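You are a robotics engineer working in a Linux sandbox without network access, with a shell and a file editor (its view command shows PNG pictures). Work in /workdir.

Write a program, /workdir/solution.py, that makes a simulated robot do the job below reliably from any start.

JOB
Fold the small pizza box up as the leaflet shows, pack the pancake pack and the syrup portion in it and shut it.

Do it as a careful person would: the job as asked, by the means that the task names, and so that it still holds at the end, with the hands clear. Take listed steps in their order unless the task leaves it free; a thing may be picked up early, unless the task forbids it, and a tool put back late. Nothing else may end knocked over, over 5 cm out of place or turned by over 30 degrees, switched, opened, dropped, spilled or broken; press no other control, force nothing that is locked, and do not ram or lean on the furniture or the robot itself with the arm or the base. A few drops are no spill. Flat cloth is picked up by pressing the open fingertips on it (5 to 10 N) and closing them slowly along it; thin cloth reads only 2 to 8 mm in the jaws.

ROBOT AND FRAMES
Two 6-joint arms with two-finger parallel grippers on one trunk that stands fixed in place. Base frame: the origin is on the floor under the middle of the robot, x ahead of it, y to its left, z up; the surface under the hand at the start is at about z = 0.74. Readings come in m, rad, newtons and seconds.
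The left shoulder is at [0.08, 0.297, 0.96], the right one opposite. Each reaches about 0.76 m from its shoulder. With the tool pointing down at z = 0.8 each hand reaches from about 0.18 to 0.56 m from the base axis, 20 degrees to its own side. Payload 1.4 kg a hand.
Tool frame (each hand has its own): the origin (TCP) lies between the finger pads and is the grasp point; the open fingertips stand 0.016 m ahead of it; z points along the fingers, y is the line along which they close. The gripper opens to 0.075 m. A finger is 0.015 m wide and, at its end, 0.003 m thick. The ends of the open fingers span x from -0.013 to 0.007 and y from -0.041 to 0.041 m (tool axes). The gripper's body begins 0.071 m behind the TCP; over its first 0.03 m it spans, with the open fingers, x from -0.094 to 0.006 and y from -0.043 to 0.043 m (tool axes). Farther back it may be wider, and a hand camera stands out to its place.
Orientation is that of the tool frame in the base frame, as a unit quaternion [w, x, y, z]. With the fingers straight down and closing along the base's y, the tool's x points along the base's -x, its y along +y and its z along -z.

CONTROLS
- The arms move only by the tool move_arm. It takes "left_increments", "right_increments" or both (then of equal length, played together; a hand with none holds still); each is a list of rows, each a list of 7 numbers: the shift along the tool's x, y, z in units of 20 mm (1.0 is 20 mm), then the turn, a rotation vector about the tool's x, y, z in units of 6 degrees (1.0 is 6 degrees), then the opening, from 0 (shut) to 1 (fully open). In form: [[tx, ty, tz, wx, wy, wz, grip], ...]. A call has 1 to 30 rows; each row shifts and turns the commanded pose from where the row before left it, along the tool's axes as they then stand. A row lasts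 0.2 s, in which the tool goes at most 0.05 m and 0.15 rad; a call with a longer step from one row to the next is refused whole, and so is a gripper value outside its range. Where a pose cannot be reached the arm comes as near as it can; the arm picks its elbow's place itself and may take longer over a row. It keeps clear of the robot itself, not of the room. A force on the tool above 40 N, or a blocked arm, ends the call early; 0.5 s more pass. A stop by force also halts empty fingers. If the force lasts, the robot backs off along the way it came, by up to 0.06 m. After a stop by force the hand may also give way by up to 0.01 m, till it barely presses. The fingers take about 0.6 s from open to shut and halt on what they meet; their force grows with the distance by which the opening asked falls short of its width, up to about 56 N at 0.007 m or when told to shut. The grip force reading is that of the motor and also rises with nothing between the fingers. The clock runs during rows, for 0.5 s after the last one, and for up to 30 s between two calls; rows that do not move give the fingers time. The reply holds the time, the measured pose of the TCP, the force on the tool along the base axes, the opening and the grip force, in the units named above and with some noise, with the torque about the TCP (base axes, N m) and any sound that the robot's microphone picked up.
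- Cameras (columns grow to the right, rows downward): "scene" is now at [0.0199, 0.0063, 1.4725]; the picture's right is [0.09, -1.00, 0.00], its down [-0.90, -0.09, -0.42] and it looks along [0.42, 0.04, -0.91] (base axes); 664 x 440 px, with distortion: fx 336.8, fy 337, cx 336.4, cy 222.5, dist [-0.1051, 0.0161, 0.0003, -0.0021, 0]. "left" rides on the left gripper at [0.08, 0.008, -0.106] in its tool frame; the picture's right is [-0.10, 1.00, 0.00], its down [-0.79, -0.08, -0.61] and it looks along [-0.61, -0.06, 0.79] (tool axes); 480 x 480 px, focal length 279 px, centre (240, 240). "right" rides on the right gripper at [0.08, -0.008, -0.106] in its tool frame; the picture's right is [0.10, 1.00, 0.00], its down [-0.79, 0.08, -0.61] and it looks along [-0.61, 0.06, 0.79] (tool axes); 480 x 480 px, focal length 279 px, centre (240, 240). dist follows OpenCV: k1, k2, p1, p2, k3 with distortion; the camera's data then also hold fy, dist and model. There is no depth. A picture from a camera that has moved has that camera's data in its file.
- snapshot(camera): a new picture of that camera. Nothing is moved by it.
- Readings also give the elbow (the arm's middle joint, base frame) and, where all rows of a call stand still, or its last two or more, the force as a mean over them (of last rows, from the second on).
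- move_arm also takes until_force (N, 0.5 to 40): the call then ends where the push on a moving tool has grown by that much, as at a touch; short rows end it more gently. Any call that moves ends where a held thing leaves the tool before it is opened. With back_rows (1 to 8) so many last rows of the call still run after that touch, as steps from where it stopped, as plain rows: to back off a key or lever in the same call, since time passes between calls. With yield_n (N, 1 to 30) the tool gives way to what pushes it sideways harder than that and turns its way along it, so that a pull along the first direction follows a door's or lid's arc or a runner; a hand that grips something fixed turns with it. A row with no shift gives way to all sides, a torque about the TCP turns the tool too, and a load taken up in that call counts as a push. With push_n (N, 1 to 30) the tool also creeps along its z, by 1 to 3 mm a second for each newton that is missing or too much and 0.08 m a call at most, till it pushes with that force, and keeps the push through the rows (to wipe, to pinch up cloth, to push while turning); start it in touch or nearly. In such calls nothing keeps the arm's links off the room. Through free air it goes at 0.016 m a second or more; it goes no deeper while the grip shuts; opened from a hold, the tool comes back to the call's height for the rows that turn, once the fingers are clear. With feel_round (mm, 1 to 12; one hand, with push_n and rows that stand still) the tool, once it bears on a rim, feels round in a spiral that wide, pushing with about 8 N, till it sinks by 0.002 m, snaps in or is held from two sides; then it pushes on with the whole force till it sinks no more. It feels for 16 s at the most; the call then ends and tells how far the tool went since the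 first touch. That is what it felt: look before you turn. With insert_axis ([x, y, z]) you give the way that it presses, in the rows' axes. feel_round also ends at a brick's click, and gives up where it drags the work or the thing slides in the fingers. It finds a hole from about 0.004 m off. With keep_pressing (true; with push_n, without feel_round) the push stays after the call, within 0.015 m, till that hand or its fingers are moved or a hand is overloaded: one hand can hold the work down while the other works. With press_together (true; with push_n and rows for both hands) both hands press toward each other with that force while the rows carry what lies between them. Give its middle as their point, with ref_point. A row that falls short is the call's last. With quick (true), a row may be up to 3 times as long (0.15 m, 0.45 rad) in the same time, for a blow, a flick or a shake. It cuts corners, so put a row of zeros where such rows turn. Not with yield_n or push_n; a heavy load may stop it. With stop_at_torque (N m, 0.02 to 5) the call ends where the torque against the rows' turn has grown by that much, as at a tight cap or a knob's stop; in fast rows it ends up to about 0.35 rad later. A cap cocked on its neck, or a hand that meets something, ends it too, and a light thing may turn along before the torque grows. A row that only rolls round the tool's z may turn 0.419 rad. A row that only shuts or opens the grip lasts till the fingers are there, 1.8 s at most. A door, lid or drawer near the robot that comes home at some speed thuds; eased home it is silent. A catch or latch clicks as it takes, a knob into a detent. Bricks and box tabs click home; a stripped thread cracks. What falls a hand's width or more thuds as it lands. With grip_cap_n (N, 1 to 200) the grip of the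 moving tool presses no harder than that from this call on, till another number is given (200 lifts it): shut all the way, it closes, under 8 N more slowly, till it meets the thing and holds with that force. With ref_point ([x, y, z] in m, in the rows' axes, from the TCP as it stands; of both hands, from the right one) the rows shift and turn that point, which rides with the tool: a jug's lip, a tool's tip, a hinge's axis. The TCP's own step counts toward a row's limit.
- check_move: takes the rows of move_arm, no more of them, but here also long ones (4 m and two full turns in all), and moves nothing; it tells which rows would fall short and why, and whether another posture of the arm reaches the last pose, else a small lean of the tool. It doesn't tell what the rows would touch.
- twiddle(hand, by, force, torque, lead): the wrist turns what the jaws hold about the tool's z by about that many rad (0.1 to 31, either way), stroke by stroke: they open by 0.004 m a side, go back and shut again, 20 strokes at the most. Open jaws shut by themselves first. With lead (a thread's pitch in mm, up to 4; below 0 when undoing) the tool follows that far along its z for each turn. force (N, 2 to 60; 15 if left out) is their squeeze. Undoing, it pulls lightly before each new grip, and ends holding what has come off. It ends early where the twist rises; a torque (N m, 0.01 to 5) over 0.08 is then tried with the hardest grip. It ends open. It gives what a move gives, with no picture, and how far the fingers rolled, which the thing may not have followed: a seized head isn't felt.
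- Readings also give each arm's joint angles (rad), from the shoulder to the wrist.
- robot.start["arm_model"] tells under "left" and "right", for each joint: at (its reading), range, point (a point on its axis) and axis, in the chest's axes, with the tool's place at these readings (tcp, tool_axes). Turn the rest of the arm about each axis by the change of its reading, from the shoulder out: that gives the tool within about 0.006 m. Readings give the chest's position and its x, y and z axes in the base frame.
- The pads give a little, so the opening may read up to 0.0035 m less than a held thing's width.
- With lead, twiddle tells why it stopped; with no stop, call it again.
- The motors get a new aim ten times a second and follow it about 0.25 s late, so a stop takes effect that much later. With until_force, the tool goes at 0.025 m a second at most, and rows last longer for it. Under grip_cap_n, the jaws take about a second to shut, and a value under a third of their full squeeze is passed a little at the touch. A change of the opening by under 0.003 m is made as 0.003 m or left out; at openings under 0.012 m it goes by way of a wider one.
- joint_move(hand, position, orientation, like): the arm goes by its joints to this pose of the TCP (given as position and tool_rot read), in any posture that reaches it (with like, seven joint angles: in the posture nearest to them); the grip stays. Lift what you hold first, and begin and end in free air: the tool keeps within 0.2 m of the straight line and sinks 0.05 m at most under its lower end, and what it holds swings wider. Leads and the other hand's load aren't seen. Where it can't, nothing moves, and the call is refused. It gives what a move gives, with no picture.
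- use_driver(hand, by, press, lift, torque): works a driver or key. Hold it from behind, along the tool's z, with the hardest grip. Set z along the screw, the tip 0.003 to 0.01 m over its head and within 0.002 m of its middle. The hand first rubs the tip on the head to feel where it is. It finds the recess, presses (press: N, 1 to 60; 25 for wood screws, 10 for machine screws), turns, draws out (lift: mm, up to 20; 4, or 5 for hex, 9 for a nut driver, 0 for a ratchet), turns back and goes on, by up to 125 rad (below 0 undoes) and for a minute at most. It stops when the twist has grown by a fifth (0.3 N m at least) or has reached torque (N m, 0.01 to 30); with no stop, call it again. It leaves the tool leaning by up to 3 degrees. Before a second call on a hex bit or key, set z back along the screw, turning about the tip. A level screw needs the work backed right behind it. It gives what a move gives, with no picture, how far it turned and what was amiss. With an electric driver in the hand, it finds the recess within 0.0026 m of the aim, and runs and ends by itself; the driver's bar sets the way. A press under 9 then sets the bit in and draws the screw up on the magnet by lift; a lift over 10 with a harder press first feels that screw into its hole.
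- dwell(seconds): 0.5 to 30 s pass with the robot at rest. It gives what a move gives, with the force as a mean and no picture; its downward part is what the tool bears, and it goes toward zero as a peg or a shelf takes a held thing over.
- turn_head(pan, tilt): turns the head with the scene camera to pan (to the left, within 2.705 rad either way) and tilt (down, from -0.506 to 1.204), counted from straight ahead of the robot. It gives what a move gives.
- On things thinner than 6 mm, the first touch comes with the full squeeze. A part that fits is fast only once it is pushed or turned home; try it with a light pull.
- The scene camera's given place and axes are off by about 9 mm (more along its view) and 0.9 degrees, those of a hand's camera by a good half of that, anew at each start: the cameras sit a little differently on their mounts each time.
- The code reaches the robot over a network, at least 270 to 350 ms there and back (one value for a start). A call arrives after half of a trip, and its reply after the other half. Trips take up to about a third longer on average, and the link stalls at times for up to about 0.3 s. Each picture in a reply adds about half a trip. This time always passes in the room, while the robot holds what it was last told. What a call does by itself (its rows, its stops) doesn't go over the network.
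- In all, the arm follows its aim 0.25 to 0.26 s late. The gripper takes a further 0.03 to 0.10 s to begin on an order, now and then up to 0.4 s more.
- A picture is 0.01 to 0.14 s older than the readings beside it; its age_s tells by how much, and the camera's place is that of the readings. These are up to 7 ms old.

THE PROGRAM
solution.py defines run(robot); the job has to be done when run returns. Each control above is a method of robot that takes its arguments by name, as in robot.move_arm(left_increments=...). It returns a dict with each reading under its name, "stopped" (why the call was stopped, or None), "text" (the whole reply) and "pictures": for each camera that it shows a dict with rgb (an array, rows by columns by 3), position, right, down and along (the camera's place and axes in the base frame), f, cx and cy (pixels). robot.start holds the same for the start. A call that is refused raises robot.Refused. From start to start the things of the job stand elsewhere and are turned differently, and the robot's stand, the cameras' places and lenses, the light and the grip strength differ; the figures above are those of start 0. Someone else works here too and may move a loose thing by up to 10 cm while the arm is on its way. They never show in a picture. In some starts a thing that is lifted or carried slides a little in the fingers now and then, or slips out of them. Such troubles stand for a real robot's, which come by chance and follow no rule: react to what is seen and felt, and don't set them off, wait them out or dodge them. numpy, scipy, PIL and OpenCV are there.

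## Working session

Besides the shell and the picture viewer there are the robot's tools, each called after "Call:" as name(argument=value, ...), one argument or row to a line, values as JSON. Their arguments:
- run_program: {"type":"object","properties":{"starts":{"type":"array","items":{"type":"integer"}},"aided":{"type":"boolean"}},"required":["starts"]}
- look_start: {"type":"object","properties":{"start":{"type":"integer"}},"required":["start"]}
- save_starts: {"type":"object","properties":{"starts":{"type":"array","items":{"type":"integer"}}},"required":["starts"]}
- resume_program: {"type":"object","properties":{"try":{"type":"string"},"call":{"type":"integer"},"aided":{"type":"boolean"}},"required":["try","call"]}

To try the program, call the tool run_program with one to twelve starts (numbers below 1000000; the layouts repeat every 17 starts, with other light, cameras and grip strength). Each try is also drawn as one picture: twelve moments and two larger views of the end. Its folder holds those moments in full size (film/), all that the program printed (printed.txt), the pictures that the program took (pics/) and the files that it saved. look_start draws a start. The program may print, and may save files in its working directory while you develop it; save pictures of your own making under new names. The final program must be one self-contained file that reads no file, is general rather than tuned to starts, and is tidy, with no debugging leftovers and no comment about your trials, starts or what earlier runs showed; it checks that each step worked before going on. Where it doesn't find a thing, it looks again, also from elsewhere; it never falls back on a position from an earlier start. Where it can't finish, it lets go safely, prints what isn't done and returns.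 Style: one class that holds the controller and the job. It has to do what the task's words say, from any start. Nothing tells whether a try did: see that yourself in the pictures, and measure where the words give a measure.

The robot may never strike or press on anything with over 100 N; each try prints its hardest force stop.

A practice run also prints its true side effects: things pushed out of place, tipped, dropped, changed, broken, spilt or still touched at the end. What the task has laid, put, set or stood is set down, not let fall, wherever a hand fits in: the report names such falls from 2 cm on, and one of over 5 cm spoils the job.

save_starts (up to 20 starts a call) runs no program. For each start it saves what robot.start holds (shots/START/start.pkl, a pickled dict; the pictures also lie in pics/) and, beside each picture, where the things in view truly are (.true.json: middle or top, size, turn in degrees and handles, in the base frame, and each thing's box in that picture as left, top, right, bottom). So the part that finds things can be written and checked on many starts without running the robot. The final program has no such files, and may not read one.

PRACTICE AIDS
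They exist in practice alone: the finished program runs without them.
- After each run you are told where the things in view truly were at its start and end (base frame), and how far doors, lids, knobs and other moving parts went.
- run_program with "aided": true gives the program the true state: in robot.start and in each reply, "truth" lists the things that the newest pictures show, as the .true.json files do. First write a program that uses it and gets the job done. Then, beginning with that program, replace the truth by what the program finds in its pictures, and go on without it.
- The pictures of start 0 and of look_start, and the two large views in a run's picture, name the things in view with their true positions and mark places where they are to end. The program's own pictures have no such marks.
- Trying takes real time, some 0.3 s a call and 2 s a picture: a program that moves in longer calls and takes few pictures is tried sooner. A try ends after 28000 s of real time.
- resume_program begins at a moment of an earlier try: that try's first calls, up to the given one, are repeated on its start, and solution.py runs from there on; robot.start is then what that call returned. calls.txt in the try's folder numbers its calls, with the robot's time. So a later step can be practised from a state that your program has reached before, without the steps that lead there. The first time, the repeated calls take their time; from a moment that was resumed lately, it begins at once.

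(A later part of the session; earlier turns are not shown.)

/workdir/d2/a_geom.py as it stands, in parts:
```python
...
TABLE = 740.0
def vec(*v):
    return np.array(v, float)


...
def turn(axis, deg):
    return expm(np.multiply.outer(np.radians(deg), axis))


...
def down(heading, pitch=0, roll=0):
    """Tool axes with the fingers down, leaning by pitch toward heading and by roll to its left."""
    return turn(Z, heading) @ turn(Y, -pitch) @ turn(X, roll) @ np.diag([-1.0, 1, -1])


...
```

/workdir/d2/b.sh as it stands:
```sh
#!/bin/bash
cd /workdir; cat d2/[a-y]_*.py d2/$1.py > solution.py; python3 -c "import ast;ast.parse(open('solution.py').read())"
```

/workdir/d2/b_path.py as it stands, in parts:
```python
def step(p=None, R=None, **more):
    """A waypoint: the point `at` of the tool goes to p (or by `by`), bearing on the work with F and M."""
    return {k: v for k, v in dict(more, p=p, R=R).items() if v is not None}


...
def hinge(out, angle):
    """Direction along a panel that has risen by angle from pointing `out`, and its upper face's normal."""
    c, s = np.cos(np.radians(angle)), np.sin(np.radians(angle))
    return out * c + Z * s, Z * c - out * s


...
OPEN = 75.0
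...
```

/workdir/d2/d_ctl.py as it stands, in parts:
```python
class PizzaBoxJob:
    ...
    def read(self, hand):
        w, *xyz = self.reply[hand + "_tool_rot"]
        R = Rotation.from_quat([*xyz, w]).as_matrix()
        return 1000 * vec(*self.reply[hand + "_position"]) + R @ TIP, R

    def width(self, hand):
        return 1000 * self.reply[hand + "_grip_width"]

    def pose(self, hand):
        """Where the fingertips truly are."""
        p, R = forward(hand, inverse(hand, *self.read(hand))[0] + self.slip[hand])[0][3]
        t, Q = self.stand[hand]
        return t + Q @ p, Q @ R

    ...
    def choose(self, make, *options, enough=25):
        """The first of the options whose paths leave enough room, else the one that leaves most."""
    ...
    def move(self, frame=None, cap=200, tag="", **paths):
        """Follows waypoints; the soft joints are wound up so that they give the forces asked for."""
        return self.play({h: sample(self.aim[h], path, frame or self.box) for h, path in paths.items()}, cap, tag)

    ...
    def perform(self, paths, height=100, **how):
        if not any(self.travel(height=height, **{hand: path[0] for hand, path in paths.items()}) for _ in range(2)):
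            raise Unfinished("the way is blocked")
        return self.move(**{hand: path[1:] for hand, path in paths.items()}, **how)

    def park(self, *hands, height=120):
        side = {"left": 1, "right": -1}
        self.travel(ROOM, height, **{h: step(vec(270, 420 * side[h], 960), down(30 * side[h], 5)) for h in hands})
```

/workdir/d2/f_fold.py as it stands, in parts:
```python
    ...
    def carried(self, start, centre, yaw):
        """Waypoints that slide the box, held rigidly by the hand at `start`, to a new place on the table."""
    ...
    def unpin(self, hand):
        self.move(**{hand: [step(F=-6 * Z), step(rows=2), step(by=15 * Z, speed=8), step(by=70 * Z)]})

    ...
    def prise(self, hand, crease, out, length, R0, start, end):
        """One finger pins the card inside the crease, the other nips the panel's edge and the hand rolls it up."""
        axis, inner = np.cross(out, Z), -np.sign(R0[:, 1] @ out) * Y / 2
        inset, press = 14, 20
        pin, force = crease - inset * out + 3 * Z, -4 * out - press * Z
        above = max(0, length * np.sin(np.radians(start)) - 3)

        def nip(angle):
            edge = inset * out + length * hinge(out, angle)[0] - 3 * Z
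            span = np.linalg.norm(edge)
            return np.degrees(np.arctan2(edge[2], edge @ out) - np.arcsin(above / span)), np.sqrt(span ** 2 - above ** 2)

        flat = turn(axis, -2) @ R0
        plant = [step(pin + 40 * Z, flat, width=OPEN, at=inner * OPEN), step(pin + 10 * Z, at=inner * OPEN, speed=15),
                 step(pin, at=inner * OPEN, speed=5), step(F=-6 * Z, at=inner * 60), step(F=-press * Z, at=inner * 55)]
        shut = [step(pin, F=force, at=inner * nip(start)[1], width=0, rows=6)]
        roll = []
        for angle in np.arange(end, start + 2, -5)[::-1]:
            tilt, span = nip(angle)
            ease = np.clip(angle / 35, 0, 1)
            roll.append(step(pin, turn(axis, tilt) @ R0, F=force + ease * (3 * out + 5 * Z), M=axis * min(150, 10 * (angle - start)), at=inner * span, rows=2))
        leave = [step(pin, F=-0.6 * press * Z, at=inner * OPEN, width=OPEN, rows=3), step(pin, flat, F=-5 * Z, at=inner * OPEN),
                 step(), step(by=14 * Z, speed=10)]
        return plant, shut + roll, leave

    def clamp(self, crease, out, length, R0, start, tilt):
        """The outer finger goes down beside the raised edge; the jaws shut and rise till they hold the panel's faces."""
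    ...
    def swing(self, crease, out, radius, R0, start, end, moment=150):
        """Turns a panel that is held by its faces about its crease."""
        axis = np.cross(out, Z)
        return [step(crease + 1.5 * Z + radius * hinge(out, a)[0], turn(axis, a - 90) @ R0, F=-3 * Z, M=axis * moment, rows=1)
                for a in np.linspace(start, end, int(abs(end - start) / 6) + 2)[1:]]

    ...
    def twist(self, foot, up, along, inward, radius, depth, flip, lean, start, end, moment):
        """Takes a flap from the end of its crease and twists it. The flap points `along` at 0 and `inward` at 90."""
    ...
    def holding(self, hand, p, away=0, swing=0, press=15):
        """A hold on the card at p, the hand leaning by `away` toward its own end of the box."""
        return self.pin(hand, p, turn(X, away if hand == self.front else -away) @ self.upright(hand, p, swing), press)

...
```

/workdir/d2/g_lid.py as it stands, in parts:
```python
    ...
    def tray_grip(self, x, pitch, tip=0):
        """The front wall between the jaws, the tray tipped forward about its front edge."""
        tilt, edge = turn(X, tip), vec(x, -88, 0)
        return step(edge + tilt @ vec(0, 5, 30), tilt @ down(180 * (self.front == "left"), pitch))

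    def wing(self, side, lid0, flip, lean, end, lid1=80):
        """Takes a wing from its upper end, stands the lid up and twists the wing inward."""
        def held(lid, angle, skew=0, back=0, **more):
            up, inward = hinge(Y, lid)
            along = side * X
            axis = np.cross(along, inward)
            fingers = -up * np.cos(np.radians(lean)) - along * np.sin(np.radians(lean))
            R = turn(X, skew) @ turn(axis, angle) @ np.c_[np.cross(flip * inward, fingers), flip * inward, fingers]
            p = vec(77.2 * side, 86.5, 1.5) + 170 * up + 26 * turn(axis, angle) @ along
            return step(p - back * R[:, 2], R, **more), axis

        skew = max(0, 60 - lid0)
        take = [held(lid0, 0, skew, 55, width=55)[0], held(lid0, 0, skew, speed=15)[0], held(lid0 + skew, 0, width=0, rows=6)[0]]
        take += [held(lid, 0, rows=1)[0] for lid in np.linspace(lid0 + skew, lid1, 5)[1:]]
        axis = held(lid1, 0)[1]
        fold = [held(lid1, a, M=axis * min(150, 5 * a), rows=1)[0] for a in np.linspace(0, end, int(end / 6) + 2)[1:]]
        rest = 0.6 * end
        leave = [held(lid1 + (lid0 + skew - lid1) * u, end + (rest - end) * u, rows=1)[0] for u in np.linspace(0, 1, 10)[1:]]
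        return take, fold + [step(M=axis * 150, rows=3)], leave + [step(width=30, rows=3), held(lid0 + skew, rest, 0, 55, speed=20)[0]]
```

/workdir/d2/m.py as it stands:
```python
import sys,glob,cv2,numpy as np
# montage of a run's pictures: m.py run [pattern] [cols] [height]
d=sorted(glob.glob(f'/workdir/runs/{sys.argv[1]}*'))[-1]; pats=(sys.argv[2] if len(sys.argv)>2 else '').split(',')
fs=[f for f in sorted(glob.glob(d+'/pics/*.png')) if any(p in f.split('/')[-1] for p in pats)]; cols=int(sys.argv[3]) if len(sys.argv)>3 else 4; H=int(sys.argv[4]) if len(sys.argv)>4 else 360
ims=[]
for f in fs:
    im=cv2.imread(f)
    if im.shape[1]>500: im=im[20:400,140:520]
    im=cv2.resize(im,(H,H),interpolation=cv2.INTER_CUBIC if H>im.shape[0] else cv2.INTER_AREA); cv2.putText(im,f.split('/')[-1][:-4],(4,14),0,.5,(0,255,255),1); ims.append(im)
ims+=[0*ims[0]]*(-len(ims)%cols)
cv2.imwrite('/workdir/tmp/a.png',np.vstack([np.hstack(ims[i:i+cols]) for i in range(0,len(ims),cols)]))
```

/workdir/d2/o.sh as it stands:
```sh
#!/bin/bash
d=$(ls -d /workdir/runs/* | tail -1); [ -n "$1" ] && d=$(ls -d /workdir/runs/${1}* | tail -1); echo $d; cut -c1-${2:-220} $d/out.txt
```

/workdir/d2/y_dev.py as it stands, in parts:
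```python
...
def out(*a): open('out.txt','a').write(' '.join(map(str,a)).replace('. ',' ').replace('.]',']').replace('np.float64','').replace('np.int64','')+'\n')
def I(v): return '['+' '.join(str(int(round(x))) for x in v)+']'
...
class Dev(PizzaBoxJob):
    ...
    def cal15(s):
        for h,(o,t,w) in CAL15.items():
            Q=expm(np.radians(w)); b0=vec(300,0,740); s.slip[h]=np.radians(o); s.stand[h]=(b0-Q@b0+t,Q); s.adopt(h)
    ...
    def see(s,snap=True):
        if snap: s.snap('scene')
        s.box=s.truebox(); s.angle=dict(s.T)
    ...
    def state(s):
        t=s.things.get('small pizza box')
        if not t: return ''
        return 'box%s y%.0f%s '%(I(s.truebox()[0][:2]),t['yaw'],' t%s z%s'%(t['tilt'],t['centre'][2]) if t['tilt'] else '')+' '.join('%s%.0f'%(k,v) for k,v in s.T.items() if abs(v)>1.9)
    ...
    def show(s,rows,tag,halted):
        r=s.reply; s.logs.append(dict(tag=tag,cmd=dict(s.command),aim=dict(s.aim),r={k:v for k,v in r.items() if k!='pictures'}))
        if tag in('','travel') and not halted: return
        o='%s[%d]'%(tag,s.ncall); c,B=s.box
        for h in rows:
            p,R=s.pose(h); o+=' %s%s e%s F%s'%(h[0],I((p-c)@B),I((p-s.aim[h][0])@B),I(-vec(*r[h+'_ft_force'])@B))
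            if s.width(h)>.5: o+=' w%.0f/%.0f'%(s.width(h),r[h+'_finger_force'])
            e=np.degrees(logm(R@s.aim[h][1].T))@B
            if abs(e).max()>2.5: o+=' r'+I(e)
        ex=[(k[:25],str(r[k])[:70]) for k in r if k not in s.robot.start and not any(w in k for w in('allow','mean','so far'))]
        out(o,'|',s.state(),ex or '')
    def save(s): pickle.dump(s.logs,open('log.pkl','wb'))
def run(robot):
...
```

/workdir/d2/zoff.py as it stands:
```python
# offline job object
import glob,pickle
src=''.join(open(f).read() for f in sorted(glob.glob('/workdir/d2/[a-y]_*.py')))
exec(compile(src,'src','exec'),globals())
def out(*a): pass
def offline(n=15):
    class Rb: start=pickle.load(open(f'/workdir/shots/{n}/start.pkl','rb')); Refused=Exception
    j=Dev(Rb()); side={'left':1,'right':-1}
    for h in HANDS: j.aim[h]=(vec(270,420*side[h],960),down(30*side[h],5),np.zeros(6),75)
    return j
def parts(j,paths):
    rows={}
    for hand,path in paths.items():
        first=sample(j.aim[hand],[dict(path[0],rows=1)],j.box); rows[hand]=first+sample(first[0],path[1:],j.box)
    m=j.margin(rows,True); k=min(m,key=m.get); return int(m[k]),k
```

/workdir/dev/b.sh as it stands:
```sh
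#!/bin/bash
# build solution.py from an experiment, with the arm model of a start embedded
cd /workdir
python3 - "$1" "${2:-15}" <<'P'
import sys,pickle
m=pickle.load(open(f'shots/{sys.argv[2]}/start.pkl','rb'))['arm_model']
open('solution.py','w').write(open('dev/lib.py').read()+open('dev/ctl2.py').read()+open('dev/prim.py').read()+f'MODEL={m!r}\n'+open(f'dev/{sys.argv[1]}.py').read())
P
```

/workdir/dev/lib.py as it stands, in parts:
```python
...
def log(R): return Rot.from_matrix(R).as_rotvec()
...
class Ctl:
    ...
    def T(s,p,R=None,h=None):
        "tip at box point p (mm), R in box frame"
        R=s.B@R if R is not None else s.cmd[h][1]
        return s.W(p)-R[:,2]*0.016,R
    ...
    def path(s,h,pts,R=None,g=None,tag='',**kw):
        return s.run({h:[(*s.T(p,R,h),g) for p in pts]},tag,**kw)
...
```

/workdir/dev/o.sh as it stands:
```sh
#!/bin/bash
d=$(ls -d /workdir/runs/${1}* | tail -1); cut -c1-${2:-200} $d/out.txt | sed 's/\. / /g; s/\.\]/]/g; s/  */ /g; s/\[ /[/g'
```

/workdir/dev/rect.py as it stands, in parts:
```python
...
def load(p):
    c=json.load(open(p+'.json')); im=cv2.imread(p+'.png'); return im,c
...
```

```bash
cd /workdir; sed -i 's/skew = max(0, 60 - lid0)/skew = min(17, max(0, lid1 - lid0))/' d2/g_lid.py; cat > tmp/f2.py <<'E'
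exec(open('/workdir/d2/zoff.py').read()); j=offline()
for yaw in (120,135,150,165):
  for c in ((330,40),(330,120),(400,-40),(400,40),(400,120),(470,-40),(470,40),(470,120)):
    j.box=(vec(*c,TABLE),turn(Z,yaw)); A=[j.tray_grip(0,15)]*2
    o=vec(0,86.5,0); s=''
    r=[]
    for pitch in (0,15,30):
        R0=down(180,pitch); path,rad=j.clamp(o,Y,256.5,R0,10,35)
        r.append((parts(j,{'left':A,'right':path+j.swing(o,Y,rad,R0,55,92)}),pitch))
    f=lambda t:'%d %s %s'%(t[0][0],t[0][1][1][:5] if t[0][1]!='arms' else 'arms',t[1:])
    s='%s %d raise %s'%(c,yaw,f(max(r,key=lambda t:t[0][0])))
    for side in (1,-1):
        r=[(parts(j,{'left':A,'right':sum(j.wing(side,43,flip,lean,135,l1),[])}),flip,lean,l1) for flip in(1,-1) for lean in (15,) for l1 in (45,60)]
        s+=' | wing '+f(max(r,key=lambda t:t[0][0]))
    print(s)
E
python3 tmp/f2.py
```

```text
(330, 40) 120 raise -158 joint (30,) | wing 11 arms (-1, 15, 60) | wing 24 joint (1, 15, 60)
(330, 120) 120 raise -148 joint (0,) | wing 7 plate (-1, 15, 45) | wing 32 joint (1, 15, 60)
(400, -40) 120 raise -142 joint (0,) | wing 13 arms (-1, 15, 60) | wing 66 joint (1, 15, 60)
(400, 40) 120 raise -88 joint (0,) | wing 7 plate (-1, 15, 45) | wing 53 joint (1, 15, 60)
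(400, 120) 120 raise -79 joint (0,) | wing 7 plate (-1, 15, 45) | wing 53 arms (1, 15, 60)
(470, -40) 120 raise -42 reach (0,) | wing -42 reach (-1, 15, 45) | wing -42 reach (1, 15, 45)
(470, 40) 120 raise -49 joint (0,) | wing 7 plate (-1, 15, 45) | wing 65 reach (1, 15, 60)
(470, 120) 120 raise -129 reach (0,) | wing -9 arms (-1, 15, 45) | wing 53 joint (1, 15, 45)
(330, 40) 135 raise -116 joint (0,) | wing 24 plate (-1, 15, 60) | wing 70 joint (1, 15, 60)
(330, 120) 135 raise -33 joint (0,) | wing 17 arms (-1, 15, 60) | wing 68 joint (1, 15, 60)
(400, -40) 135 raise -22 plate (0,) | wing 24 plate (-1, 15, 60) | wing 67 joint (1, 15, 60)
(400, 40) 135 raise -31 joint (0,) | wing 24 plate (-1, 15, 60) | wing 74 joint (1, 15, 45)
(400, 120) 135 raise -56 joint (0,) | wing 9 arms (-1, 15, 60) | wing 73 joint (1, 15, 45)
(470, -40) 135 raise -15 joint (0,) | wing 24 reach (-1, 15, 60) | wing 24 reach (1, 15, 45)
(470, 40) 135 raise -54 joint (15,) | wing 26 plate (-1, 15, 60) | wing 100 joint (1, 15, 45)
(470, 120) 135 raise -155 reach (0,) | wing 7 plate (-1, 15, 45) | wing 108 table (1, 15, 45)
(330, 40) 150 raise -13 plate (0,) | wing 24 plate (-1, 15, 60) | wing 67 joint (1, 15, 60)
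(330, 120) 150 raise -18 joint (0,) | wing 24 plate (-1, 15, 60) | wing 81 plate (1, 15, 45)
(400, -40) 150 raise -8 plate (0,) | wing 20 joint (-1, 15, 60) | wing 48 joint (1, 15, 45)
(400, 40) 150 raise -14 joint (0,) | wing 24 plate (-1, 15, 60) | wing 81 joint (1, 15, 45)
(400, 120) 150 raise -50 joint (15,) | wing 24 plate (-1, 15, 60) | wing 106 joint (1, 15, 45)
(470, -40) 150 raise -5 plate (15,) | wing 26 plate (-1, 15, 60) | wing 34 joint (1, 15, 45)
(470, 40) 150 raise -16 plate (30,) | wing 26 plate (-1, 15, 60) | wing 77 joint (1, 15, 45)
(470, 120) 150 raise -102 reach (30,) | wing 26 plate (-1, 15, 60) | wing 108 table (1, 15, 45)
(330, 40) 165 raise -8 plate (0,) | wing 20 joint (-1, 15, 60) | wing 46 joint (1, 15, 45)
(330, 120) 165 raise -25 plate (15,) | wing 24 plate (-1, 15, 60) | wing 56 plate (1, 15, 45)
(400, -40) 165 raise 5 plate (15,) | wing -36 joint (1, 15, 45) | wing -14 joint (1, 15, 60)
(400, 40) 165 raise 5 plate (15,) | wing 23 joint (-1, 15, 60) | wing 20 joint (1, 15, 45)
(400, 120) 165 raise -12 plate (30,) | wing 26 plate (-1, 15, 60) | wing 56 joint (1, 15, 45)
(470, -40) 165 raise 57 plate (30,) | wing -44 joint (1, 15, 45) | wing -119 reach (1, 15, 45)
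(470, 40) 165 raise 43 joint (30,) | wing -18 joint (-1, 15, 60) | wing -46 reach (1, 15, 45)
(470, 120) 165 raise -50 reach (30,) | wing 21 joint (-1, 15, 45) | wing -17 joint (1, 15, 45)
```

```bash
cd /workdir; cat > d2/g_lid.py <<'E'

    # ---- The back wall and the lid

    def tray_grip(self, x=0, pitch=15, tip=0, lift=0, **more):
        """The front wall between the jaws, the tray tipped forward about its front edge."""
        tilt = turn(X, tip)
        return step(vec(x, -88, lift) + tilt @ vec(0, 5, 30), tilt @ down(180 * (self.front == "left"), pitch), **more)

    def on_lid(self, wall, lid, s):
        """The point s along the lid, the way along it, and its inner face's normal."""
        up, inward = hinge(Y, wall + lid)
        return vec(0, 86.5, 1.5) + 51.1 * hinge(Y, wall)[0] + s * up, up, inward

    def wing(self, side, flip, lean, end):
        p, up, inward = self.on_lid(self.angle["BW"], self.angle["LID"], 118)
        return self.twist(p + 77.2 * side * X, up, side * X, inward, 26, 30, flip, lean, self.angle["RW" if side > 0 else "LW"], end, 130)

    def flap(self, flip, lean, end):
        p, up, inward = self.on_lid(self.angle["BW"], self.angle["LID"], 163.1)
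        near = X if self.front == "left" else -X
        return self.twist(p + 40 * near, near, up, inward, 24, 25, flip, lean, self.angle["FL"], end, 130)
E
cat > tmp/f2.py <<'E'
exec(open('/workdir/d2/zoff.py').read()); j=offline(); j.angle=dict(BW=46,LID=8,RW=0,LW=0,FL=0)
for yaw in (135,150,165,180,195):
  for c in ((330,40),(330,120),(400,40),(400,120),(470,40),(470,120)):
    j.box=(vec(*c,TABLE),turn(Z,yaw)); A=[j.tray_grip(0,15)]*2
    f=lambda t:'%d %s %s'%(t[0][0],t[0][1][0][0]+t[0][1][1][:5] if t[0][1]!='arms' else 'arms',t[1:])
    s='%s %d'%(c,yaw)
    for side in (1,-1):
        r=[(parts(j,{'left':A,'right':sum(j.wing(side,flip,lean,135),[])}),flip,lean) for flip in(1,-1) for lean in (15,25)]
        s+=' | wing '+f(max(r,key=lambda t:t[0][0]))
    for end in (135,115):
        r=[(parts(j,{'left':A,'right':sum(j.flap(flip,lean,end),[])}),flip,lean) for flip in(1,-1) for lean in (30,45,60,75)]
        s+=' | flap '+f(max(r,key=lambda t:t[0][0]))
    print(s)
E
python3 tmp/f2.py
```

```text
(330, 40) 135 | wing 35 rplate (-1, 15) | wing 76 rjoint (1, 25) | flap -329 rjoint (1, 60) | flap -101 rjoint (-1, 30)
(330, 120) 135 | wing 35 rplate (-1, 15) | wing 78 rjoint (1, 25) | flap -285 rjoint (-1, 75) | flap -176 rjoint (-1, 75)
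(400, 40) 135 | wing 35 rplate (-1, 15) | wing 103 rjoint (1, 15) | flap -287 rjoint (1, 60) | flap -106 rjoint (-1, 30)
(400, 120) 135 | wing 35 rplate (-1, 15) | wing 107 rjoint (1, 15) | flap -285 rjoint (1, 60) | flap -179 rjoint (-1, 45)
(470, 40) 135 | wing 35 rplate (-1, 15) | wing 97 rjoint (1, 15) | flap -285 rjoint (1, 60) | flap -119 rjoint (-1, 30)
(470, 120) 135 | wing 26 arms (-1, 15) | wing 97 rjoint (1, 15) | flap -285 rjoint (-1, 45) | flap -180 rjoint (-1, 30)
(330, 40) 150 | wing 35 rplate (-1, 15) | wing 87 lplate (1, 15) | flap -345 rjoint (1, 75) | flap -63 rjoint (-1, 30)
(330, 120) 150 | wing 35 rplate (-1, 15) | wing 87 lplate (1, 15) | flap -286 rjoint (1, 75) | flap -107 rjoint (-1, 30)
(400, 40) 150 | wing 35 rplate (-1, 15) | wing 83 rjoint (1, 15) | flap -287 rjoint (1, 75) | flap -65 rjoint (-1, 30)
(400, 120) 150 | wing 35 rplate (-1, 15) | wing 92 rjoint (1, 15) | flap -285 rjoint (1, 60) | flap -110 rjoint (-1, 30)
(470, 40) 150 | wing 35 rplate (-1, 15) | wing 63 rjoint (1, 15) | flap -285 rjoint (1, 60) | flap -72 rjoint (-1, 30)
(470, 120) 150 | wing 35 rplate (-1, 15) | wing 72 rjoint (1, 15) | flap -284 rjoint (1, 45) | flap -122 rjoint (-1, 30)
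(330, 40) 165 | wing 21 rjoint (-1, 15) | wing 49 rjoint (1, 15) | flap -353 rjoint (1, 75) | flap -34 rplate (-1, 30)
(330, 120) 165 | wing 35 rplate (-1, 15) | wing 56 lplate (1, 15) | flap -286 rjoint (1, 60) | flap -65 rjoint (-1, 30)
(400, 40) 165 | wing 24 rjoint (-1, 15) | wing 19 rjoint (1, 15) | flap -305 rjoint (1, 75) | flap -32 rplate (-1, 30)
(400, 120) 165 | wing 35 rplate (-1, 15) | wing 42 rjoint (1, 15) | flap -284 rjoint (1, 60) | flap -65 rjoint (-1, 30)
(470, 40) 165 | wing 11 rjoint (-1, 25) | wing -73 rreach (1, 15) | flap -282 rjoint (1, 60) | flap -33 rjoint (-1, 30)
(470, 120) 165 | wing 28 rplate (-1, 25) | wing -62 rreach (1, 15) | flap -281 rjoint (1, 30) | flap -65 rjoint (-1, 30)
(330, 40) 180 | wing -6 rjoint (-1, 25) | wing -19 rjoint (1, 15) | flap -358 rjoint (1, 75) | flap -15 rplate (1, 30)
(330, 120) 180 | wing 18 rplate (-1, 25) | wing -5 rjoint (1, 15) | flap -284 rjoint (1, 75) | flap -34 rplate (-1, 30)
(400, 40) 180 | wing -60 rjoint (1, 15) | wing -130 rjoint (-1, 25) | flap -213 rjoint (1, 30) | flap 9 rjoint (1, 30)
(400, 120) 180 | wing -9 rjoint (-1, 25) | wing -157 rjoint (-1, 15) | flap -281 rjoint (1, 60) | flap 10 rjoint (1, 30)
(470, 40) 180 | wing -53 rjoint (1, 25) | wing -147 rjoint (-1, 15) | flap -69 rjoint (1, 30) | flap 27 rjoint (1, 30)
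(470, 120) 180 | wing -38 rjoint (-1, 25) | wing -160 rjoint (-1, 15) | flap -103 rjoint (1, 30) | flap 12 rjoint (1, 30)
(330, 40) 195 | wing -15 rjoint (1, 15) | wing -118 rjoint (-1, 15) | flap -123 rjoint (1, 30) | flap 13 lplate (1, 30)
(330, 120) 195 | wing -55 rjoint (1, 15) | wing -147 rjoint (-1, 15) | flap -123 rjoint (1, 30) | flap 13 lplate (1, 30)
(400, 40) 195 | wing -9 rjoint (1, 15) | wing -184 rreach (-1, 15) | flap -70 rjoint (1, 30) | flap 42 rjoint (1, 30)
(400, 120) 195 | wing -43 rjoint (1, 15) | wing -209 rreach (-1, 15) | flap -48 rjoint (1, 30) | flap 40 rjoint (1, 30)
(470, 40) 195 | wing -6 rjoint (1, 15) | wing -387 rreach (-1, 15) | flap -35 rjoint (1, 30) | flap 49 rjoint (1, 30)
(470, 120) 195 | wing -34 rjoint (1, 15) | wing -409 rreach (-1, 15) | flap -13 rjoint (1, 30) | flap 62 rjoint (1, 30)
```

```bash
cd /workdir; python3 - <<'E'
s=open('d2/g_lid.py').read()
a=s.index('    def flap(')
s=s[:a]+'''    def flap(self, pitch, end, low=22):
        """Takes the flap by its tip and folds it, lowering the lid as the hand tilts."""
        wall0, lid, start = self.angle["BW"], self.angle["LID"], self.angle["FL"]
        R0 = down(180 * (self.front == "left"), pitch)

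        def held(wall, angle, back=0, **more):
            crease, slope = self.on_lid(wall, lid, 163.1)[0], wall + lid + angle
            return step(crease + (22 + back) * hinge(Y, slope)[0], turn(X, slope - 90) @ R0, **more)

        take = [held(wall0, start, 45, width=44), held(wall0, start, speed=15), step(width=0, rows=4)]
        fold = [held(wall, angle, M=X * min(130, 5 * (angle - start)), rows=1) for wall, angle in np.linspace((wall0, start), (low - lid, end), 16)[1:]]
        leave = [held(wall, angle, rows=1) for wall, angle in np.linspace((low - lid, end), (wall0 - 5, 0.6 * end), 7)[1:]]
        return take, fold + [step(M=130 * X, rows=3)], leave + [step(width=30, rows=3), held(wall0 - 5, 0.6 * end, 45, speed=20)]
'''
open('d2/g_lid.py','w').write(s)
E
cat > d2/e11.py <<'E'
def carry(j,c,yaw):
    j.move(tag='carry',cap=25,left=j.carried(j.tray_grip(),c,yaw)); j.see(False)
def experiment(j):
    j.cal15(); j.unsure={'left','right'}; j.see(); j.park('right')
    j.perform({'left':[j.tray_grip(lift=50,width=40),j.tray_grip(speed=15),step(width=0,rows=6)]},cap=25,tag='grip'); j.see(False)
    carry(j,(400,90),186)
    j.move(tag='tip',cap=25,left=[j.tray_grip(tip=13,rows=6)]); j.see(); out(j.things['lid flap']['centre'],j.things['lid flap']['handles'])
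    o=vec(0,86.5,0); R0=down(180,25); path,rad=j.clamp(o,Y,256.5,R0,8,35)
    j.perform({'right':path[:4]},tag='under')
    j.move(tag='level',cap=25,left=[j.tray_grip(F=-4*Z,rows=5)])
    j.move(tag='clamp',right=path[4:])
    j.move(tag='raise',right=j.swing(o,Y,rad,R0,55,95,0)); j.see()
    j.move(tag='leave',right=j.swing(o,Y,rad,R0,95,55,0)+[step(width=40,rows=3),step(by=45*hinge(Y,55)[0])]); j.see(False)
    j.park('right',height=260)
    carry(j,(410,80),145)
    for side in (1,-1):
        take,fold,leave=j.wing(side,*j.choose(lambda *o:{'right':sum(j.wing(side,*o),[])},(1,-1),(20,12),(138,120)))
        j.perform({'right':take},height=230,tag='take'); j.move(tag='fold',right=fold); j.move(tag='leave',right=leave); j.see()
    j.park('right',height=260)
    carry(j,(420,90),188)
    take,fold,leave=j.flap(*j.choose(lambda *o:{'right':sum(j.flap(*o),[])},(15,25,35),(125,115)))
    j.perform({'right':take},height=230,tag='take'); j.move(tag='fold',right=fold); j.move(tag='leave',right=leave); j.see()
    j.park('right',height=260); j.see(); out(j.state())
E
d2/b.sh e11; tail -1 runs/049*/calls.txt
```

```text
204 595.2 s snapshot
```

Call:
resume_program(
  try="049_start15",
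  call=200,
  aided=true,
)

```text
start 15: the program ran to its end; ended at 640 s after 20 calls; force stops 0; side effects: pancake box front is still touched; pancake box inner is still touched; picture: runs/050_start15/film.png
truly, at the start (base frame, m): small pizza box middle [0.366, 0.077, 0.741], turned -177.0 degrees; pancake pack middle [0.451, 0.386, 0.751], turned 76.0 degrees; small pizza box inside top [0.366, 0.075, 0.743], turned -177.0 degrees; syrup portion middle [0.339, -0.407, 0.749], turned 131.0 degrees; small pizza box lid flap middle [0.384, -0.244, 0.741], turned to 0.0 degrees (shut 90.0, open 0.0); small pizza box right lid wing middle [0.282, -0.151, 0.741], turned to 0.0 degrees (shut 90.0, open 0.0); small pizza box inner wall middle [0.356, 0.246, 0.741], turned to -0.0 degrees (shut 90.0, open 0.0); small pizza box wall top middle [0.358, 0.218, 0.741], turned to -0.0 degrees (shut 90.0, open 0.0); small pizza box lid middle [0.378, -0.142, 0.741], turned to 0.0 degrees (shut 90.0, open 0.0); small pizza box right front ear middle [0.252, 0.183, 0.741], turned to -0.0 degrees (shut 90.0, open 0.0); small pizza box front wall middle [0.359, 0.189, 0.741], turned to -0.0 degrees (shut 90.0, open 0.0); small pizza box left lid wing middle [0.475, -0.14, 0.741], turned to 0.0 degrees (shut 90.0, open 0.0)
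truly, at the end (base frame, m): small pizza box middle [0.41, 0.083, 0.742], turned 146.0 degrees; pancake pack middle [0.451, 0.386, 0.751], turned 76.0 degrees; small pizza box inside top [0.409, 0.082, 0.743], turned 146.0 degrees; syrup portion middle [0.339, -0.407, 0.749], turned 131.0 degrees; small pizza box wall top middle [0.457, 0.153, 0.793], turned to 89.1 degrees (shut 90.0, open 0.0); small pizza box inner wall middle [0.455, 0.15, 0.768], turned to 91.4 degrees (shut 90.0, open 0.0); small pizza box front wall middle [0.459, 0.155, 0.767], turned to 89.5 degrees (shut 90.0, open 0.0); small pizza box right front ear middle [0.413, 0.182, 0.768], turned to 89.6 degrees (shut 90.0, open 0.0); small pizza box right side middle [0.343, 0.129, 0.768], turned to 89.2 degrees (shut 90.0, open 0.0); small pizza box left side middle [0.478, 0.038, 0.767], turned to 89.3 degrees (shut 90.0, open 0.0); small pizza box right back ear middle [0.313, 0.037, 0.768], turned to 71.1 degrees (shut 90.0, open 0.0); small pizza box left back ear middle [0.404, -0.024, 0.768], turned to 72.0 degrees (shut 90.0, open 0.0); small pizza box back wall middle [0.347, -0.01, 0.742], turned to -0.7 degrees (shut 90.0, open 0.0); small pizza box lid middle [0.297, -0.084, 0.792], turned to 38.3 degrees (shut 90.0, open 0.0); small pizza box lid flap middle [0.253, -0.151, 0.855], turned to 3.5 degrees (shut 90.0, open 0.0); small pizza box right lid wing middle [0.216, -0.032, 0.794], turned to 0.1 degrees (shut 90.0, open 0.0)
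truly, parts that move: small pizza box lid flap turns from 90 (shut) to 0 (open) degrees: 0 at the start, -5.9 to 3.5 on the way, 3.5 at the end; small pizza box right lid wing turns from 90 (shut) to 0 (open) degrees: 0 at the start, 0 to 0.1 on the way, 0.1 at the end; small pizza box inner wall turns from 90 (shut) to 0 (open) degrees: -0 at the start, -0 to 105.7 on the way, 91.4 at the end; small pizza box wall top turns from 90 (shut) to 0 (open) degrees: -0 at the start, -0 to 91.4 on the way, 89.1 at the end; small pizza box lid turns from 90 (shut) to 0 (open) degrees: 0 at the start, -3.6 to 93.5 on the way, 38.3 at the end; small pizza box right front ear turns from 90 (shut) to 0 (open) degrees: -0 at the start, -0 to 90 on the way, 89.6 at the end; small pizza box front wall turns from 90 (shut) to 0 (open) degrees: -0 at the start, -0 to 90.5 on the way, 89.5 at the end; small pizza box left lid wing turns from 90 (shut) to 0 (open) degrees: 0 at the start, 0 to 0.4 on the way, 0.4 at the end
```

```bash
cd /workdir; d2/o.sh; python3 d2/m.py 050 scene 4 360
```

```text
/workdir/runs/050_start15
  tight {'arms': 0}
  tight {'arms': 0}
grip[8] l[0 -83 29] e[0 0 -1] F[-1 0 -1] w9/35 | box[399 42] y157 LB72 WT91 LS89 IW89 FW90 RF90 LF90 RB70 RS89 
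carry[9] l[59 -116 29] e[1 1 -1] F[1 -1 -1] w9/34 | box[398 87] y-174 LB72 WT91 LS89 IW89 FW90 RF90 LF90 RB70 RS89 
tip[10] l[-1 -91 29] e[-1 -2 -1] F[2 -1 0] w9/34 | box[398 91] y-174 t12 z0.76 LB72 WT91 LS89 IW89 FW90 RF90 LF90 RB70 RS89 
[0.434, -0.224, 0.817] [[0.435, -0.238, 0.819]]
under[13] r[0 300 35] e[0 0 -1] F[1 -2 2] w67/0 | box[398 91] y-174 t12 z0.759 LB72 WT91 LS89 IW89 FW90 RF90 LF90 RB70 RS89 LID-4 
level[14] l[2 -85 29] e[2 -2 -1] F[-2 1 -2] w9/35 | box[397 93] y-174 LB72 WT91 LS89 IW89 FW90 RF90 LF90 RB70 RS89 LID3 
clamp[15] r[8 233 175] e[8 12 -19] F[-1 -2 0] w2/58 r[4 -1 1] | box[397 97] y-174 LB72 WT91 LS89 IW89 FW90 RF90 LF90 RB71 RS89 LID49 FL2 
  tight {'r joints': 7}
raise[16] r[7 83 214] e[7 17 -21] F[-2 -4 5] w2/58 r[5 -4 0] | box[397 91] y-173 t4 z0.749 LB72 WT91 LS89 IW89 FW90 RF90 LF90 RB71 RS89 LID93 FL-6 
leave[18] r[1 246 227] e[1 -1 -3] F[1 0 2] w40/0 | box[395 94] y-174 t1 z0.742 LB72 WT89 LS89 IW91 FW90 RF90 LF90 RB71 RS89 LID39 FL-6 
  tight {'r joints': 6}
carry[20] l[-68 -50 29] e[0 -3 -1] F[-1 2 0] w9/35 | box[410 83] y146 LB72 WT89 LS89 IW91 FW90 RF90 LF90 RB71 RS89 LID38 FL-6 
  # choose ((-22.99656223723207), (-1, 12, 138))
  tight {'r plate': -15}
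UNFINISHED there is no room for the next move
```

```bash
cd /workdir; python3 - <<'E'
s=open('d2/y_dev.py').read()
s=s.replace("    def save(s):","""    def back(s,run,n):
        import glob
        s.cal15(); s.see()
        l=[l for l in pickle.load(open(glob.glob('/workdir/runs/%s*/log.pkl'%run)[0],'rb')) if 'tag' in l]
        l=[x for x in l if x.get('n')==n] or [x for x in l if x['tag']==n]
        s.command,s.aim=l[0]['cmd'],l[0]['aim']
    def save(s):""").replace("s.logs.append(dict(tag=tag,","s.logs.append(dict(tag=tag,n=s.ncall,")
open('d2/y_dev.py','w').write(s)
s=open('d2/g_lid.py').read()
s=s.replace("    def on_lid(",'''    def tuck(self, pitch):
        """The open fingers push both back ears in and then hold the tray's floor down."""
        return [step(vec(0, 124, 85), down(90, pitch), width=OPEN), step(vec(0, 124, 22), speed=15), step(vec(0, 76, 18), F=-2 * Y, speed=10),
                step(vec(0, 74, 3), F=-2 * Y, speed=5), step(F=-14 * Z - 2 * Y)]

    def lift_lid(self, R0, reach, start, end):
        """The flap in the jaws, between two (back wall, lid, flap) angles."""
        return [step(self.on_lid(wall, lid, 163.1)[0] + reach * hinge(Y, wall + lid + flap)[0], turn(X, wall + lid + flap - 90) @ R0,
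                     F=hinge(Y, wall)[1], rows=1) for wall, lid, flap in np.linspace(start, end, 2 + int(np.abs(np.subtract(end, start)).max() / 6))[1:]]

    def on_lid(''')
open('d2/g_lid.py','w').write(s)
s=open('d2/f_fold.py').read()
s=s.replace("flat = turn(axis, -2) @ R0","flat = turn(axis, -4) @ R0")
open('d2/f_fold.py','w').write(s)
E
cat > d2/e11.py <<'E'
def carry(j,c,yaw):
    j.move(tag='carry',cap=20,left=j.carried(j.tray_grip(),c,yaw)); j.see(False)
def grip(j):
    j.perform({'left':[j.tray_grip(lift=50,width=40),j.tray_grip(speed=15),step(width=0,rows=6)]},cap=20,tag='grip'); j.see(False)
def experiment(j):
    j.back('050','carry')
    j.move(left=[step(width=40,rows=3),step(by=60*Z)])
    j.perform({'right':j.holding('right',vec(0,260,3),15)},tag='hold'); j.see(False)
    j.perform({'left':j.tuck(15)},tag='tuck'); j.unpin('right'); j.see()
    h='right'; o=vec(0,300.7,0); R0=down(180,20)
    for k in range(5):
        a=max(0,j.angle['FL'])
        if a>19: break
        plant,roll,leave=j.prise(h,o,Y,42.3,R0,a,min(62,2*a+40))
        j.perform({h:plant},height=40 if k else 100); j.move(cap=14,tag='roll',**{h:roll}); j.move(tag='free',**{h:leave}); j.see(False)
    path,r=j.clamp(o,Y,42.3,R0,a,32)
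    j.perform({h:path},height=40,tag='clamp')
    j.move(tag='lift',right=j.lift_lid(R0,r,(0,0,58),(30,0,30)))
    j.move(tag='lift',right=j.lift_lid(R0,r,(30,0,30),(62,0,0))); j.see()
    j.move(left=[step(rows=3),step(vec(0,66,50),speed=10),step(vec(0,20,110))])
    grip(j)
    j.move(tag='raise',right=j.lift_lid(R0,r,(62,0,0),(92,0,-10))+j.lift_lid(R0,r,(92,0,-10),(92,15,-10))); j.see()
    j.move(tag='leave',right=j.lift_lid(R0,r,(92,15,-10),(50,5,5))+[step(width=40,rows=3),step(by=45*hinge(Y,60)[0])]); j.see(False)
    j.park('right',height=260)
    carry(j,(410,80),145)
    for side in (1,-1):
        take,fold,leave=j.wing(side,*j.choose(lambda *o:{'right':sum(j.wing(side,*o),[])},(1,-1),(20,12),(138,120)))
        j.perform({'right':take},height=230,tag='take'); j.move(tag='fold',right=fold); j.move(tag='leave',right=leave); j.see()
    j.park('right',height=260)
    carry(j,(420,90),188)
    take,fold,leave=j.flap(*j.choose(lambda *o:{'right':sum(j.flap(*o),[])},(15,25,35),(125,115)))
    j.perform({'right':take},height=230,tag='take'); j.move(tag='fold',right=fold); j.move(tag='leave',right=leave); j.see()
    j.park('right',height=260); j.see(); out(j.state())
E
d2/b.sh e11
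```

```text
(no output)
```

Call:
resume_program(
  try="050_start15",
  call=209,
  aided=true,
)

```text
start 15: the program ran to its end; ended at 722 s after 36 calls; force stops 0; side effects: none; picture: runs/051_start15/film.png
truly, at the start (base frame, m): small pizza box middle [0.366, 0.077, 0.741], turned -177.0 degrees; pancake pack middle [0.451, 0.386, 0.751], turned 76.0 degrees; small pizza box inside top [0.366, 0.075, 0.743], turned -177.0 degrees; syrup portion middle [0.339, -0.407, 0.749], turned 131.0 degrees; small pizza box lid flap middle [0.384, -0.244, 0.741], turned to 0.0 degrees (shut 90.0, open 0.0); small pizza box right lid wing middle [0.282, -0.151, 0.741], turned to 0.0 degrees (shut 90.0, open 0.0); small pizza box inner wall middle [0.356, 0.246, 0.741], turned to -0.0 degrees (shut 90.0, open 0.0); small pizza box wall top middle [0.358, 0.218, 0.741], turned to -0.0 degrees (shut 90.0, open 0.0); small pizza box lid middle [0.378, -0.142, 0.741], turned to 0.0 degrees (shut 90.0, open 0.0); small pizza box right front ear middle [0.252, 0.183, 0.741], turned to -0.0 degrees (shut 90.0, open 0.0); small pizza box front wall middle [0.359, 0.189, 0.741], turned to -0.0 degrees (shut 90.0, open 0.0); small pizza box left lid wing middle [0.475, -0.14, 0.741], turned to 0.0 degrees (shut 90.0, open 0.0)
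truly, at the end (base frame, m): small pizza box middle [0.396, 0.115, 0.742], turned -175.0 degrees; pancake pack middle [0.451, 0.386, 0.751], turned 76.0 degrees; small pizza box inside top [0.396, 0.114, 0.743], turned -175.0 degrees; syrup portion middle [0.339, -0.407, 0.749], turned 131.0 degrees; small pizza box wall top middle [0.388, 0.198, 0.793], turned to 90.0 degrees (shut 90.0, open 0.0); small pizza box inner wall middle [0.388, 0.195, 0.767], turned to 89.2 degrees (shut 90.0, open 0.0); small pizza box front wall middle [0.388, 0.202, 0.767], turned to 89.4 degrees (shut 90.0, open 0.0); small pizza box right side middle [0.314, 0.108, 0.767], turned to 89.2 degrees (shut 90.0, open 0.0); small pizza box left side middle [0.477, 0.123, 0.767], turned to 89.2 degrees (shut 90.0, open 0.0); small pizza box right back ear middle [0.35, 0.025, 0.768], turned to 85.8 degrees (shut 90.0, open 0.0); small pizza box left back ear middle [0.457, 0.034, 0.768], turned to 83.2 degrees (shut 90.0, open 0.0); small pizza box back wall middle [0.406, 0.003, 0.742], turned to -0.2 degrees (shut 90.0, open 0.0); small pizza box lid middle [0.416, -0.103, 0.741], turned to 0.2 degrees (shut 90.0, open 0.0); small pizza box lid flap middle [0.425, -0.205, 0.742], turned to 0.2 degrees (shut 90.0, open 0.0); small pizza box right lid wing middle [0.32, -0.115, 0.742], turned to 0.1 degrees (shut 90.0, open 0.0); small pizza box left lid wing middle [0.513, -0.098, 0.742], turned to 0.4 degrees (shut 90.0, open 0.0)
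truly, parts that move: small pizza box lid flap turns from 90 (shut) to 0 (open) degrees: 0 at the start, 0 to 0.2 on the way, 0.2 at the end; small pizza box right lid wing turns from 90 (shut) to 0 (open) degrees: 0 at the start, 0 to 0.1 on the way, 0.1 at the end; small pizza box inner wall turns from 90 (shut) to 0 (open) degrees: -0 at the start, -0 to 89.2 on the way, 89.2 at the end; small pizza box wall top turns from 90 (shut) to 0 (open) degrees: -0 at the start, -0 to 91.4 on the way, 90 at the end; small pizza box lid turns from 90 (shut) to 0 (open) degrees: 0 at the start, -0.1 to 0.2 on the way, 0.2 at the end; small pizza box right front ear turns from 90 (shut) to 0 (open) degrees: -0 at the start, -0 to 89.6 on the way, 89.6 at the end; small pizza box front wall turns from 90 (shut) to 0 (open) degrees: -0 at the start, -0 to 89.5 on the way, 89.4 at the end; small pizza box left lid wing turns from 90 (shut) to 0 (open) degrees: 0 at the start, 0 to 0.4 on the way, 0.4 at the end
```

```bash
cd /workdir; d2/o.sh | sed -E 's/ (WT9.|WT8.|IW9.|IW8.|FW90|FW89|RF90|LF90|RF89|LF89|RS89|LS89|RS90|LS90)//g'; python3 d2/m.py 051 scene 4 360
```

```text
/workdir/runs/051_start15
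hold[4] r[2 262 3] e[2 2 0] F[0 0 -17] | box[398 87] y-174 RB70 LB72 
tuck[6] l[3 64 3] e[3 -10 0] F[-2 -2 -15] w75/0 | box[398 87] y-174 RB143 LB140 
  tight {'arms': -2}
roll[11] r[0 295 4] e[0 -15 -11] F[1 3 -4] r[-3 -1 1] | box[398 87] y-174 RB144 LB140 
  tight {'arms': 0}
free[12] r[2 326 11] e[2 2 -3] F[0 0 1] w75/0 | box[398 87] y-174 RB144 LB140 
  tight {'arms': -3}
roll[15] r[3 297 4] e[3 -13 -12] F[0 2 -10] r[-3 -1 1] | box[398 87] y-174 RB144 LB140 
  tight {'arms': 0}
free[16] r[2 325 11] e[2 1 -3] F[0 1 1] w75/0 | box[398 87] y-175 RB144 LB140 
  tight {'arms': -4}
roll[19] r[2 296 4] e[2 -13 -11] F[3 2 -9] r[-3 0 1] | box[398 87] y-175 RB144 LB140 
  tight {'arms': 0}
free[20] r[2 325 12] e[2 1 -2] F[0 -1 1] w75/0 | box[398 87] y-175 RB144 LB140 
  tight {'arms': -4}
roll[23] r[3 297 4] e[3 -13 -11] F[0 1 -10] r[-3 -1 1] | box[398 87] y-175 RB144 LB140 
  tight {'arms': 0}
free[24] r[2 326 12] e[2 2 -2] F[1 1 1] w75/0 | box[398 87] y-175 RB144 LB140 
  tight {'arms': -4}
roll[27] r[3 296 4] e[3 -14 -12] F[-1 2 -10] r[-3 -1 1] | box[398 87] y-175 RB144 LB140 
  tight {'arms': 0}
free[28] r[2 326 12] e[2 2 -2] F[1 0 1] w75/0 | box[398 87] y-175 RB144 LB140 
clamp[30] r[6 330 28] e[6 6 -11] F[-1 -1 0] | box[398 87] y-175 RB144 LB140 
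lift[31] r[-1 290 149] e[-1 -5 1] F[1 -1 1] | box[398 87] y-175 RB144 LB140 
lift[32] r[0 203 233] e[0 -5 3] F[-2 -1 1] | box[398 87] y-175 RB144 LB140 
grip[36] l[0 -82 30] e[0 1 0] F[0 1 -1] | box[396 115] y-175 RB86 LB83 
  tight {'r reach': -164, 'r joints': -40}
UNFINISHED there is no room for the next move
```

```bash
cd /workdir; cat > d2/e12.py <<'E'
def experiment(j):
    j.back('051','tuck'); h='right'; j.unpin('right')
    o=vec(0,300.7,0); out_=Y; axis=X
    for pitch in (22,8):
      for share,tilt,press in ((0,-4,20),(0.3,-3,20),(0.5,-2,20),(0.5,-2,10),(0.7,-2,20)):
        R0=down(180,pitch); inner=-np.sign(R0[:,1]@out_)*Y/2; pin=o-14*out_+3*Z; flat=turn(axis,tilt)@R0
        M=lambda w:-axis*press*share*w
        plant=[step(pin+30*Z,flat,width=OPEN,at=inner*OPEN),step(pin+10*Z,at=inner*OPEN,speed=15),step(pin,at=inner*OPEN,speed=5),step(F=-6*Z,at=inner*60),step(F=-press*Z,M=M(70),at=inner*OPEN)]
        j.perform({h:plant},height=30)
        tip=lambda: [I((j.pose(h)[0]+j.pose(h)[1]@(s*inner*j.width(h))-j.box[0])@j.box[1]) for s in (1,-1)]
        a=tip()
        j.move(cap=14,**{h:[step(pin,F=-press*Z-2*out_,M=M(56),at=inner*56,width=0,rows=6)]})
        out(pitch,share,tilt,press,a,tip(),round(j.width(h)),j.reply['right_finger_force'],round(j.T['FL']))
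        j.move(**{h:[step(F=-3*Z,rows=2),step(by=14*Z,width=OPEN,rows=4)]})
E
d2/b.sh e12
```

```text
(no output)
```

Call:
resume_program(
  try="051_start15",
  call=215,
  aided=true,
)

```text
start 15: the program ran to its end; ended at 721 s after 42 calls; force stops 0; side effects: pancake box is still touched; pancake box right back ear is still touched; pancake box left back ear is still touched; picture: runs/052_start15/film.png
truly, at the start (base frame, m): small pizza box middle [0.366, 0.077, 0.741], turned -177.0 degrees; pancake pack middle [0.451, 0.386, 0.751], turned 76.0 degrees; small pizza box inside top [0.366, 0.075, 0.743], turned -177.0 degrees; syrup portion middle [0.339, -0.407, 0.749], turned 131.0 degrees; small pizza box lid flap middle [0.384, -0.244, 0.741], turned to 0.0 degrees (shut 90.0, open 0.0); small pizza box right lid wing middle [0.282, -0.151, 0.741], turned to 0.0 degrees (shut 90.0, open 0.0); small pizza box inner wall middle [0.356, 0.246, 0.741], turned to -0.0 degrees (shut 90.0, open 0.0); small pizza box wall top middle [0.358, 0.218, 0.741], turned to -0.0 degrees (shut 90.0, open 0.0); small pizza box lid middle [0.378, -0.142, 0.741], turned to 0.0 degrees (shut 90.0, open 0.0); small pizza box right front ear middle [0.252, 0.183, 0.741], turned to -0.0 degrees (shut 90.0, open 0.0); small pizza box front wall middle [0.359, 0.189, 0.741], turned to -0.0 degrees (shut 90.0, open 0.0); small pizza box left lid wing middle [0.475, -0.14, 0.741], turned to 0.0 degrees (shut 90.0, open 0.0)
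truly, at the end (base frame, m): small pizza box middle [0.395, 0.107, 0.741], turned -173.0 degrees; small pizza box inside top [0.395, 0.106, 0.743], turned -173.0 degrees; syrup portion middle [0.339, -0.407, 0.749], turned 131.0 degrees; small pizza box lid flap middle [0.432, -0.212, 0.741], turned to 0.1 degrees (shut 90.0, open 0.0); small pizza box back wall middle [0.408, -0.004, 0.742], turned to 0.3 degrees (shut 90.0, open 0.0); small pizza box right back ear middle [0.339, 0.039, 0.767], turned to 140.0 degrees (shut 90.0, open 0.0); small pizza box left back ear middle [0.464, 0.052, 0.767], turned to 135.5 degrees (shut 90.0, open 0.0); small pizza box right side middle [0.314, 0.098, 0.767], turned to 89.2 degrees (shut 90.0, open 0.0); small pizza box left side middle [0.476, 0.117, 0.767], turned to 89.2 degrees (shut 90.0, open 0.0); small pizza box lid middle [0.42, -0.111, 0.742], turned to -0.3 degrees (shut 90.0, open 0.0); small pizza box inner wall middle [0.386, 0.186, 0.767], turned to 89.2 degrees (shut 90.0, open 0.0); small pizza box right lid wing middle [0.324, -0.125, 0.742], turned to 0.3 degrees (shut 90.0, open 0.0); small pizza box front wall middle [0.385, 0.194, 0.767], turned to 89.4 degrees (shut 90.0, open 0.0); small pizza box wall top middle [0.385, 0.19, 0.793], turned to 90.0 degrees (shut 90.0, open 0.0); small pizza box right front ear middle [0.333, 0.184, 0.767], turned to 89.6 degrees (shut 90.0, open 0.0); small pizza box left lid wing middle [0.517, -0.103, 0.742], turned to 0.4 degrees (shut 90.0, open 0.0)
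truly, parts that move: small pizza box lid flap turns from 90 (shut) to 0 (open) degrees: 0 at the start, -0.2 to 0.2 on the way, 0.1 at the end; small pizza box right lid wing turns from 90 (shut) to 0 (open) degrees: 0 at the start, 0 to 0.3 on the way, 0.3 at the end; small pizza box inner wall turns from 90 (shut) to 0 (open) degrees: -0 at the start, -0 to 89.2 on the way, 89.2 at the end; small pizza box wall top turns from 90 (shut) to 0 (open) degrees: -0 at the start, -0 to 91.4 on the way, 90 at the end; small pizza box lid turns from 90 (shut) to 0 (open) degrees: 0 at the start, -0.4 to 0.1 on the way, -0.3 at the end; small pizza box right front ear turns from 90 (shut) to 0 (open) degrees: -0 at the start, -0 to 89.6 on the way, 89.6 at the end; small pizza box front wall turns from 90 (shut) to 0 (open) degrees: -0 at the start, -0 to 89.5 on the way, 89.4 at the end; small pizza box left lid wing turns from 90 (shut) to 0 (open) degrees: 0 at the start, 0 to 0.4 on the way, 0.4 at the end
```

```bash
cd /workdir; d2/o.sh | grep -v tight
```

```text
/workdir/runs/052_start15
22 0 -4 20 ['[7 289 1]', '[6 363 -1]'] ['[5 290 2]', '[5 350 0]'] 60 5.3 0
22 0.3 -3 20 ['[6 288 2]', '[6 363 -1]'] ['[6 289 2]', '[6 347 0]'] 58 7.4 0
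22 0.5 -2 20 ['[8 288 2]', '[8 363 -1]'] ['[7 288 2]', '[7 341 0]'] 52 3.2 0
22 0.5 -2 10 ['[3 286 3]', '[3 361 0]'] ['[3 288 3]', '[3 331 0]'] 43 1.4 0
22 0.7 -2 20 ['[7 287 2]', '[7 361 0]'] ['[6 288 2]', '[7 346 0]'] 58 0.1 0
8 0 -4 20 ['[3 289 2]', '[3 363 -1]'] ['[3 294 2]', '[3 339 -1]'] 45 6.6 0
8 0.3 -3 20 ['[5 287 2]', '[5 362 -1]'] ['[6 288 2]', '[5 348 -1]'] 59 6.1 0
8 0.5 -2 20 ['[3 286 2]', '[3 361 0]'] ['[3 288 2]', '[3 337 0]'] 50 7.1 0
8 0.5 -2 10 ['[3 286 2]', '[3 361 -1]'] ['[3 287 2]', '[3 336 0]'] 49 0.1 0
8 0.7 -2 20 ['[4 285 2]', '[4 360 -1]'] ['[4 288 2]', '[4 348 -1]'] 60 7.7 0
```

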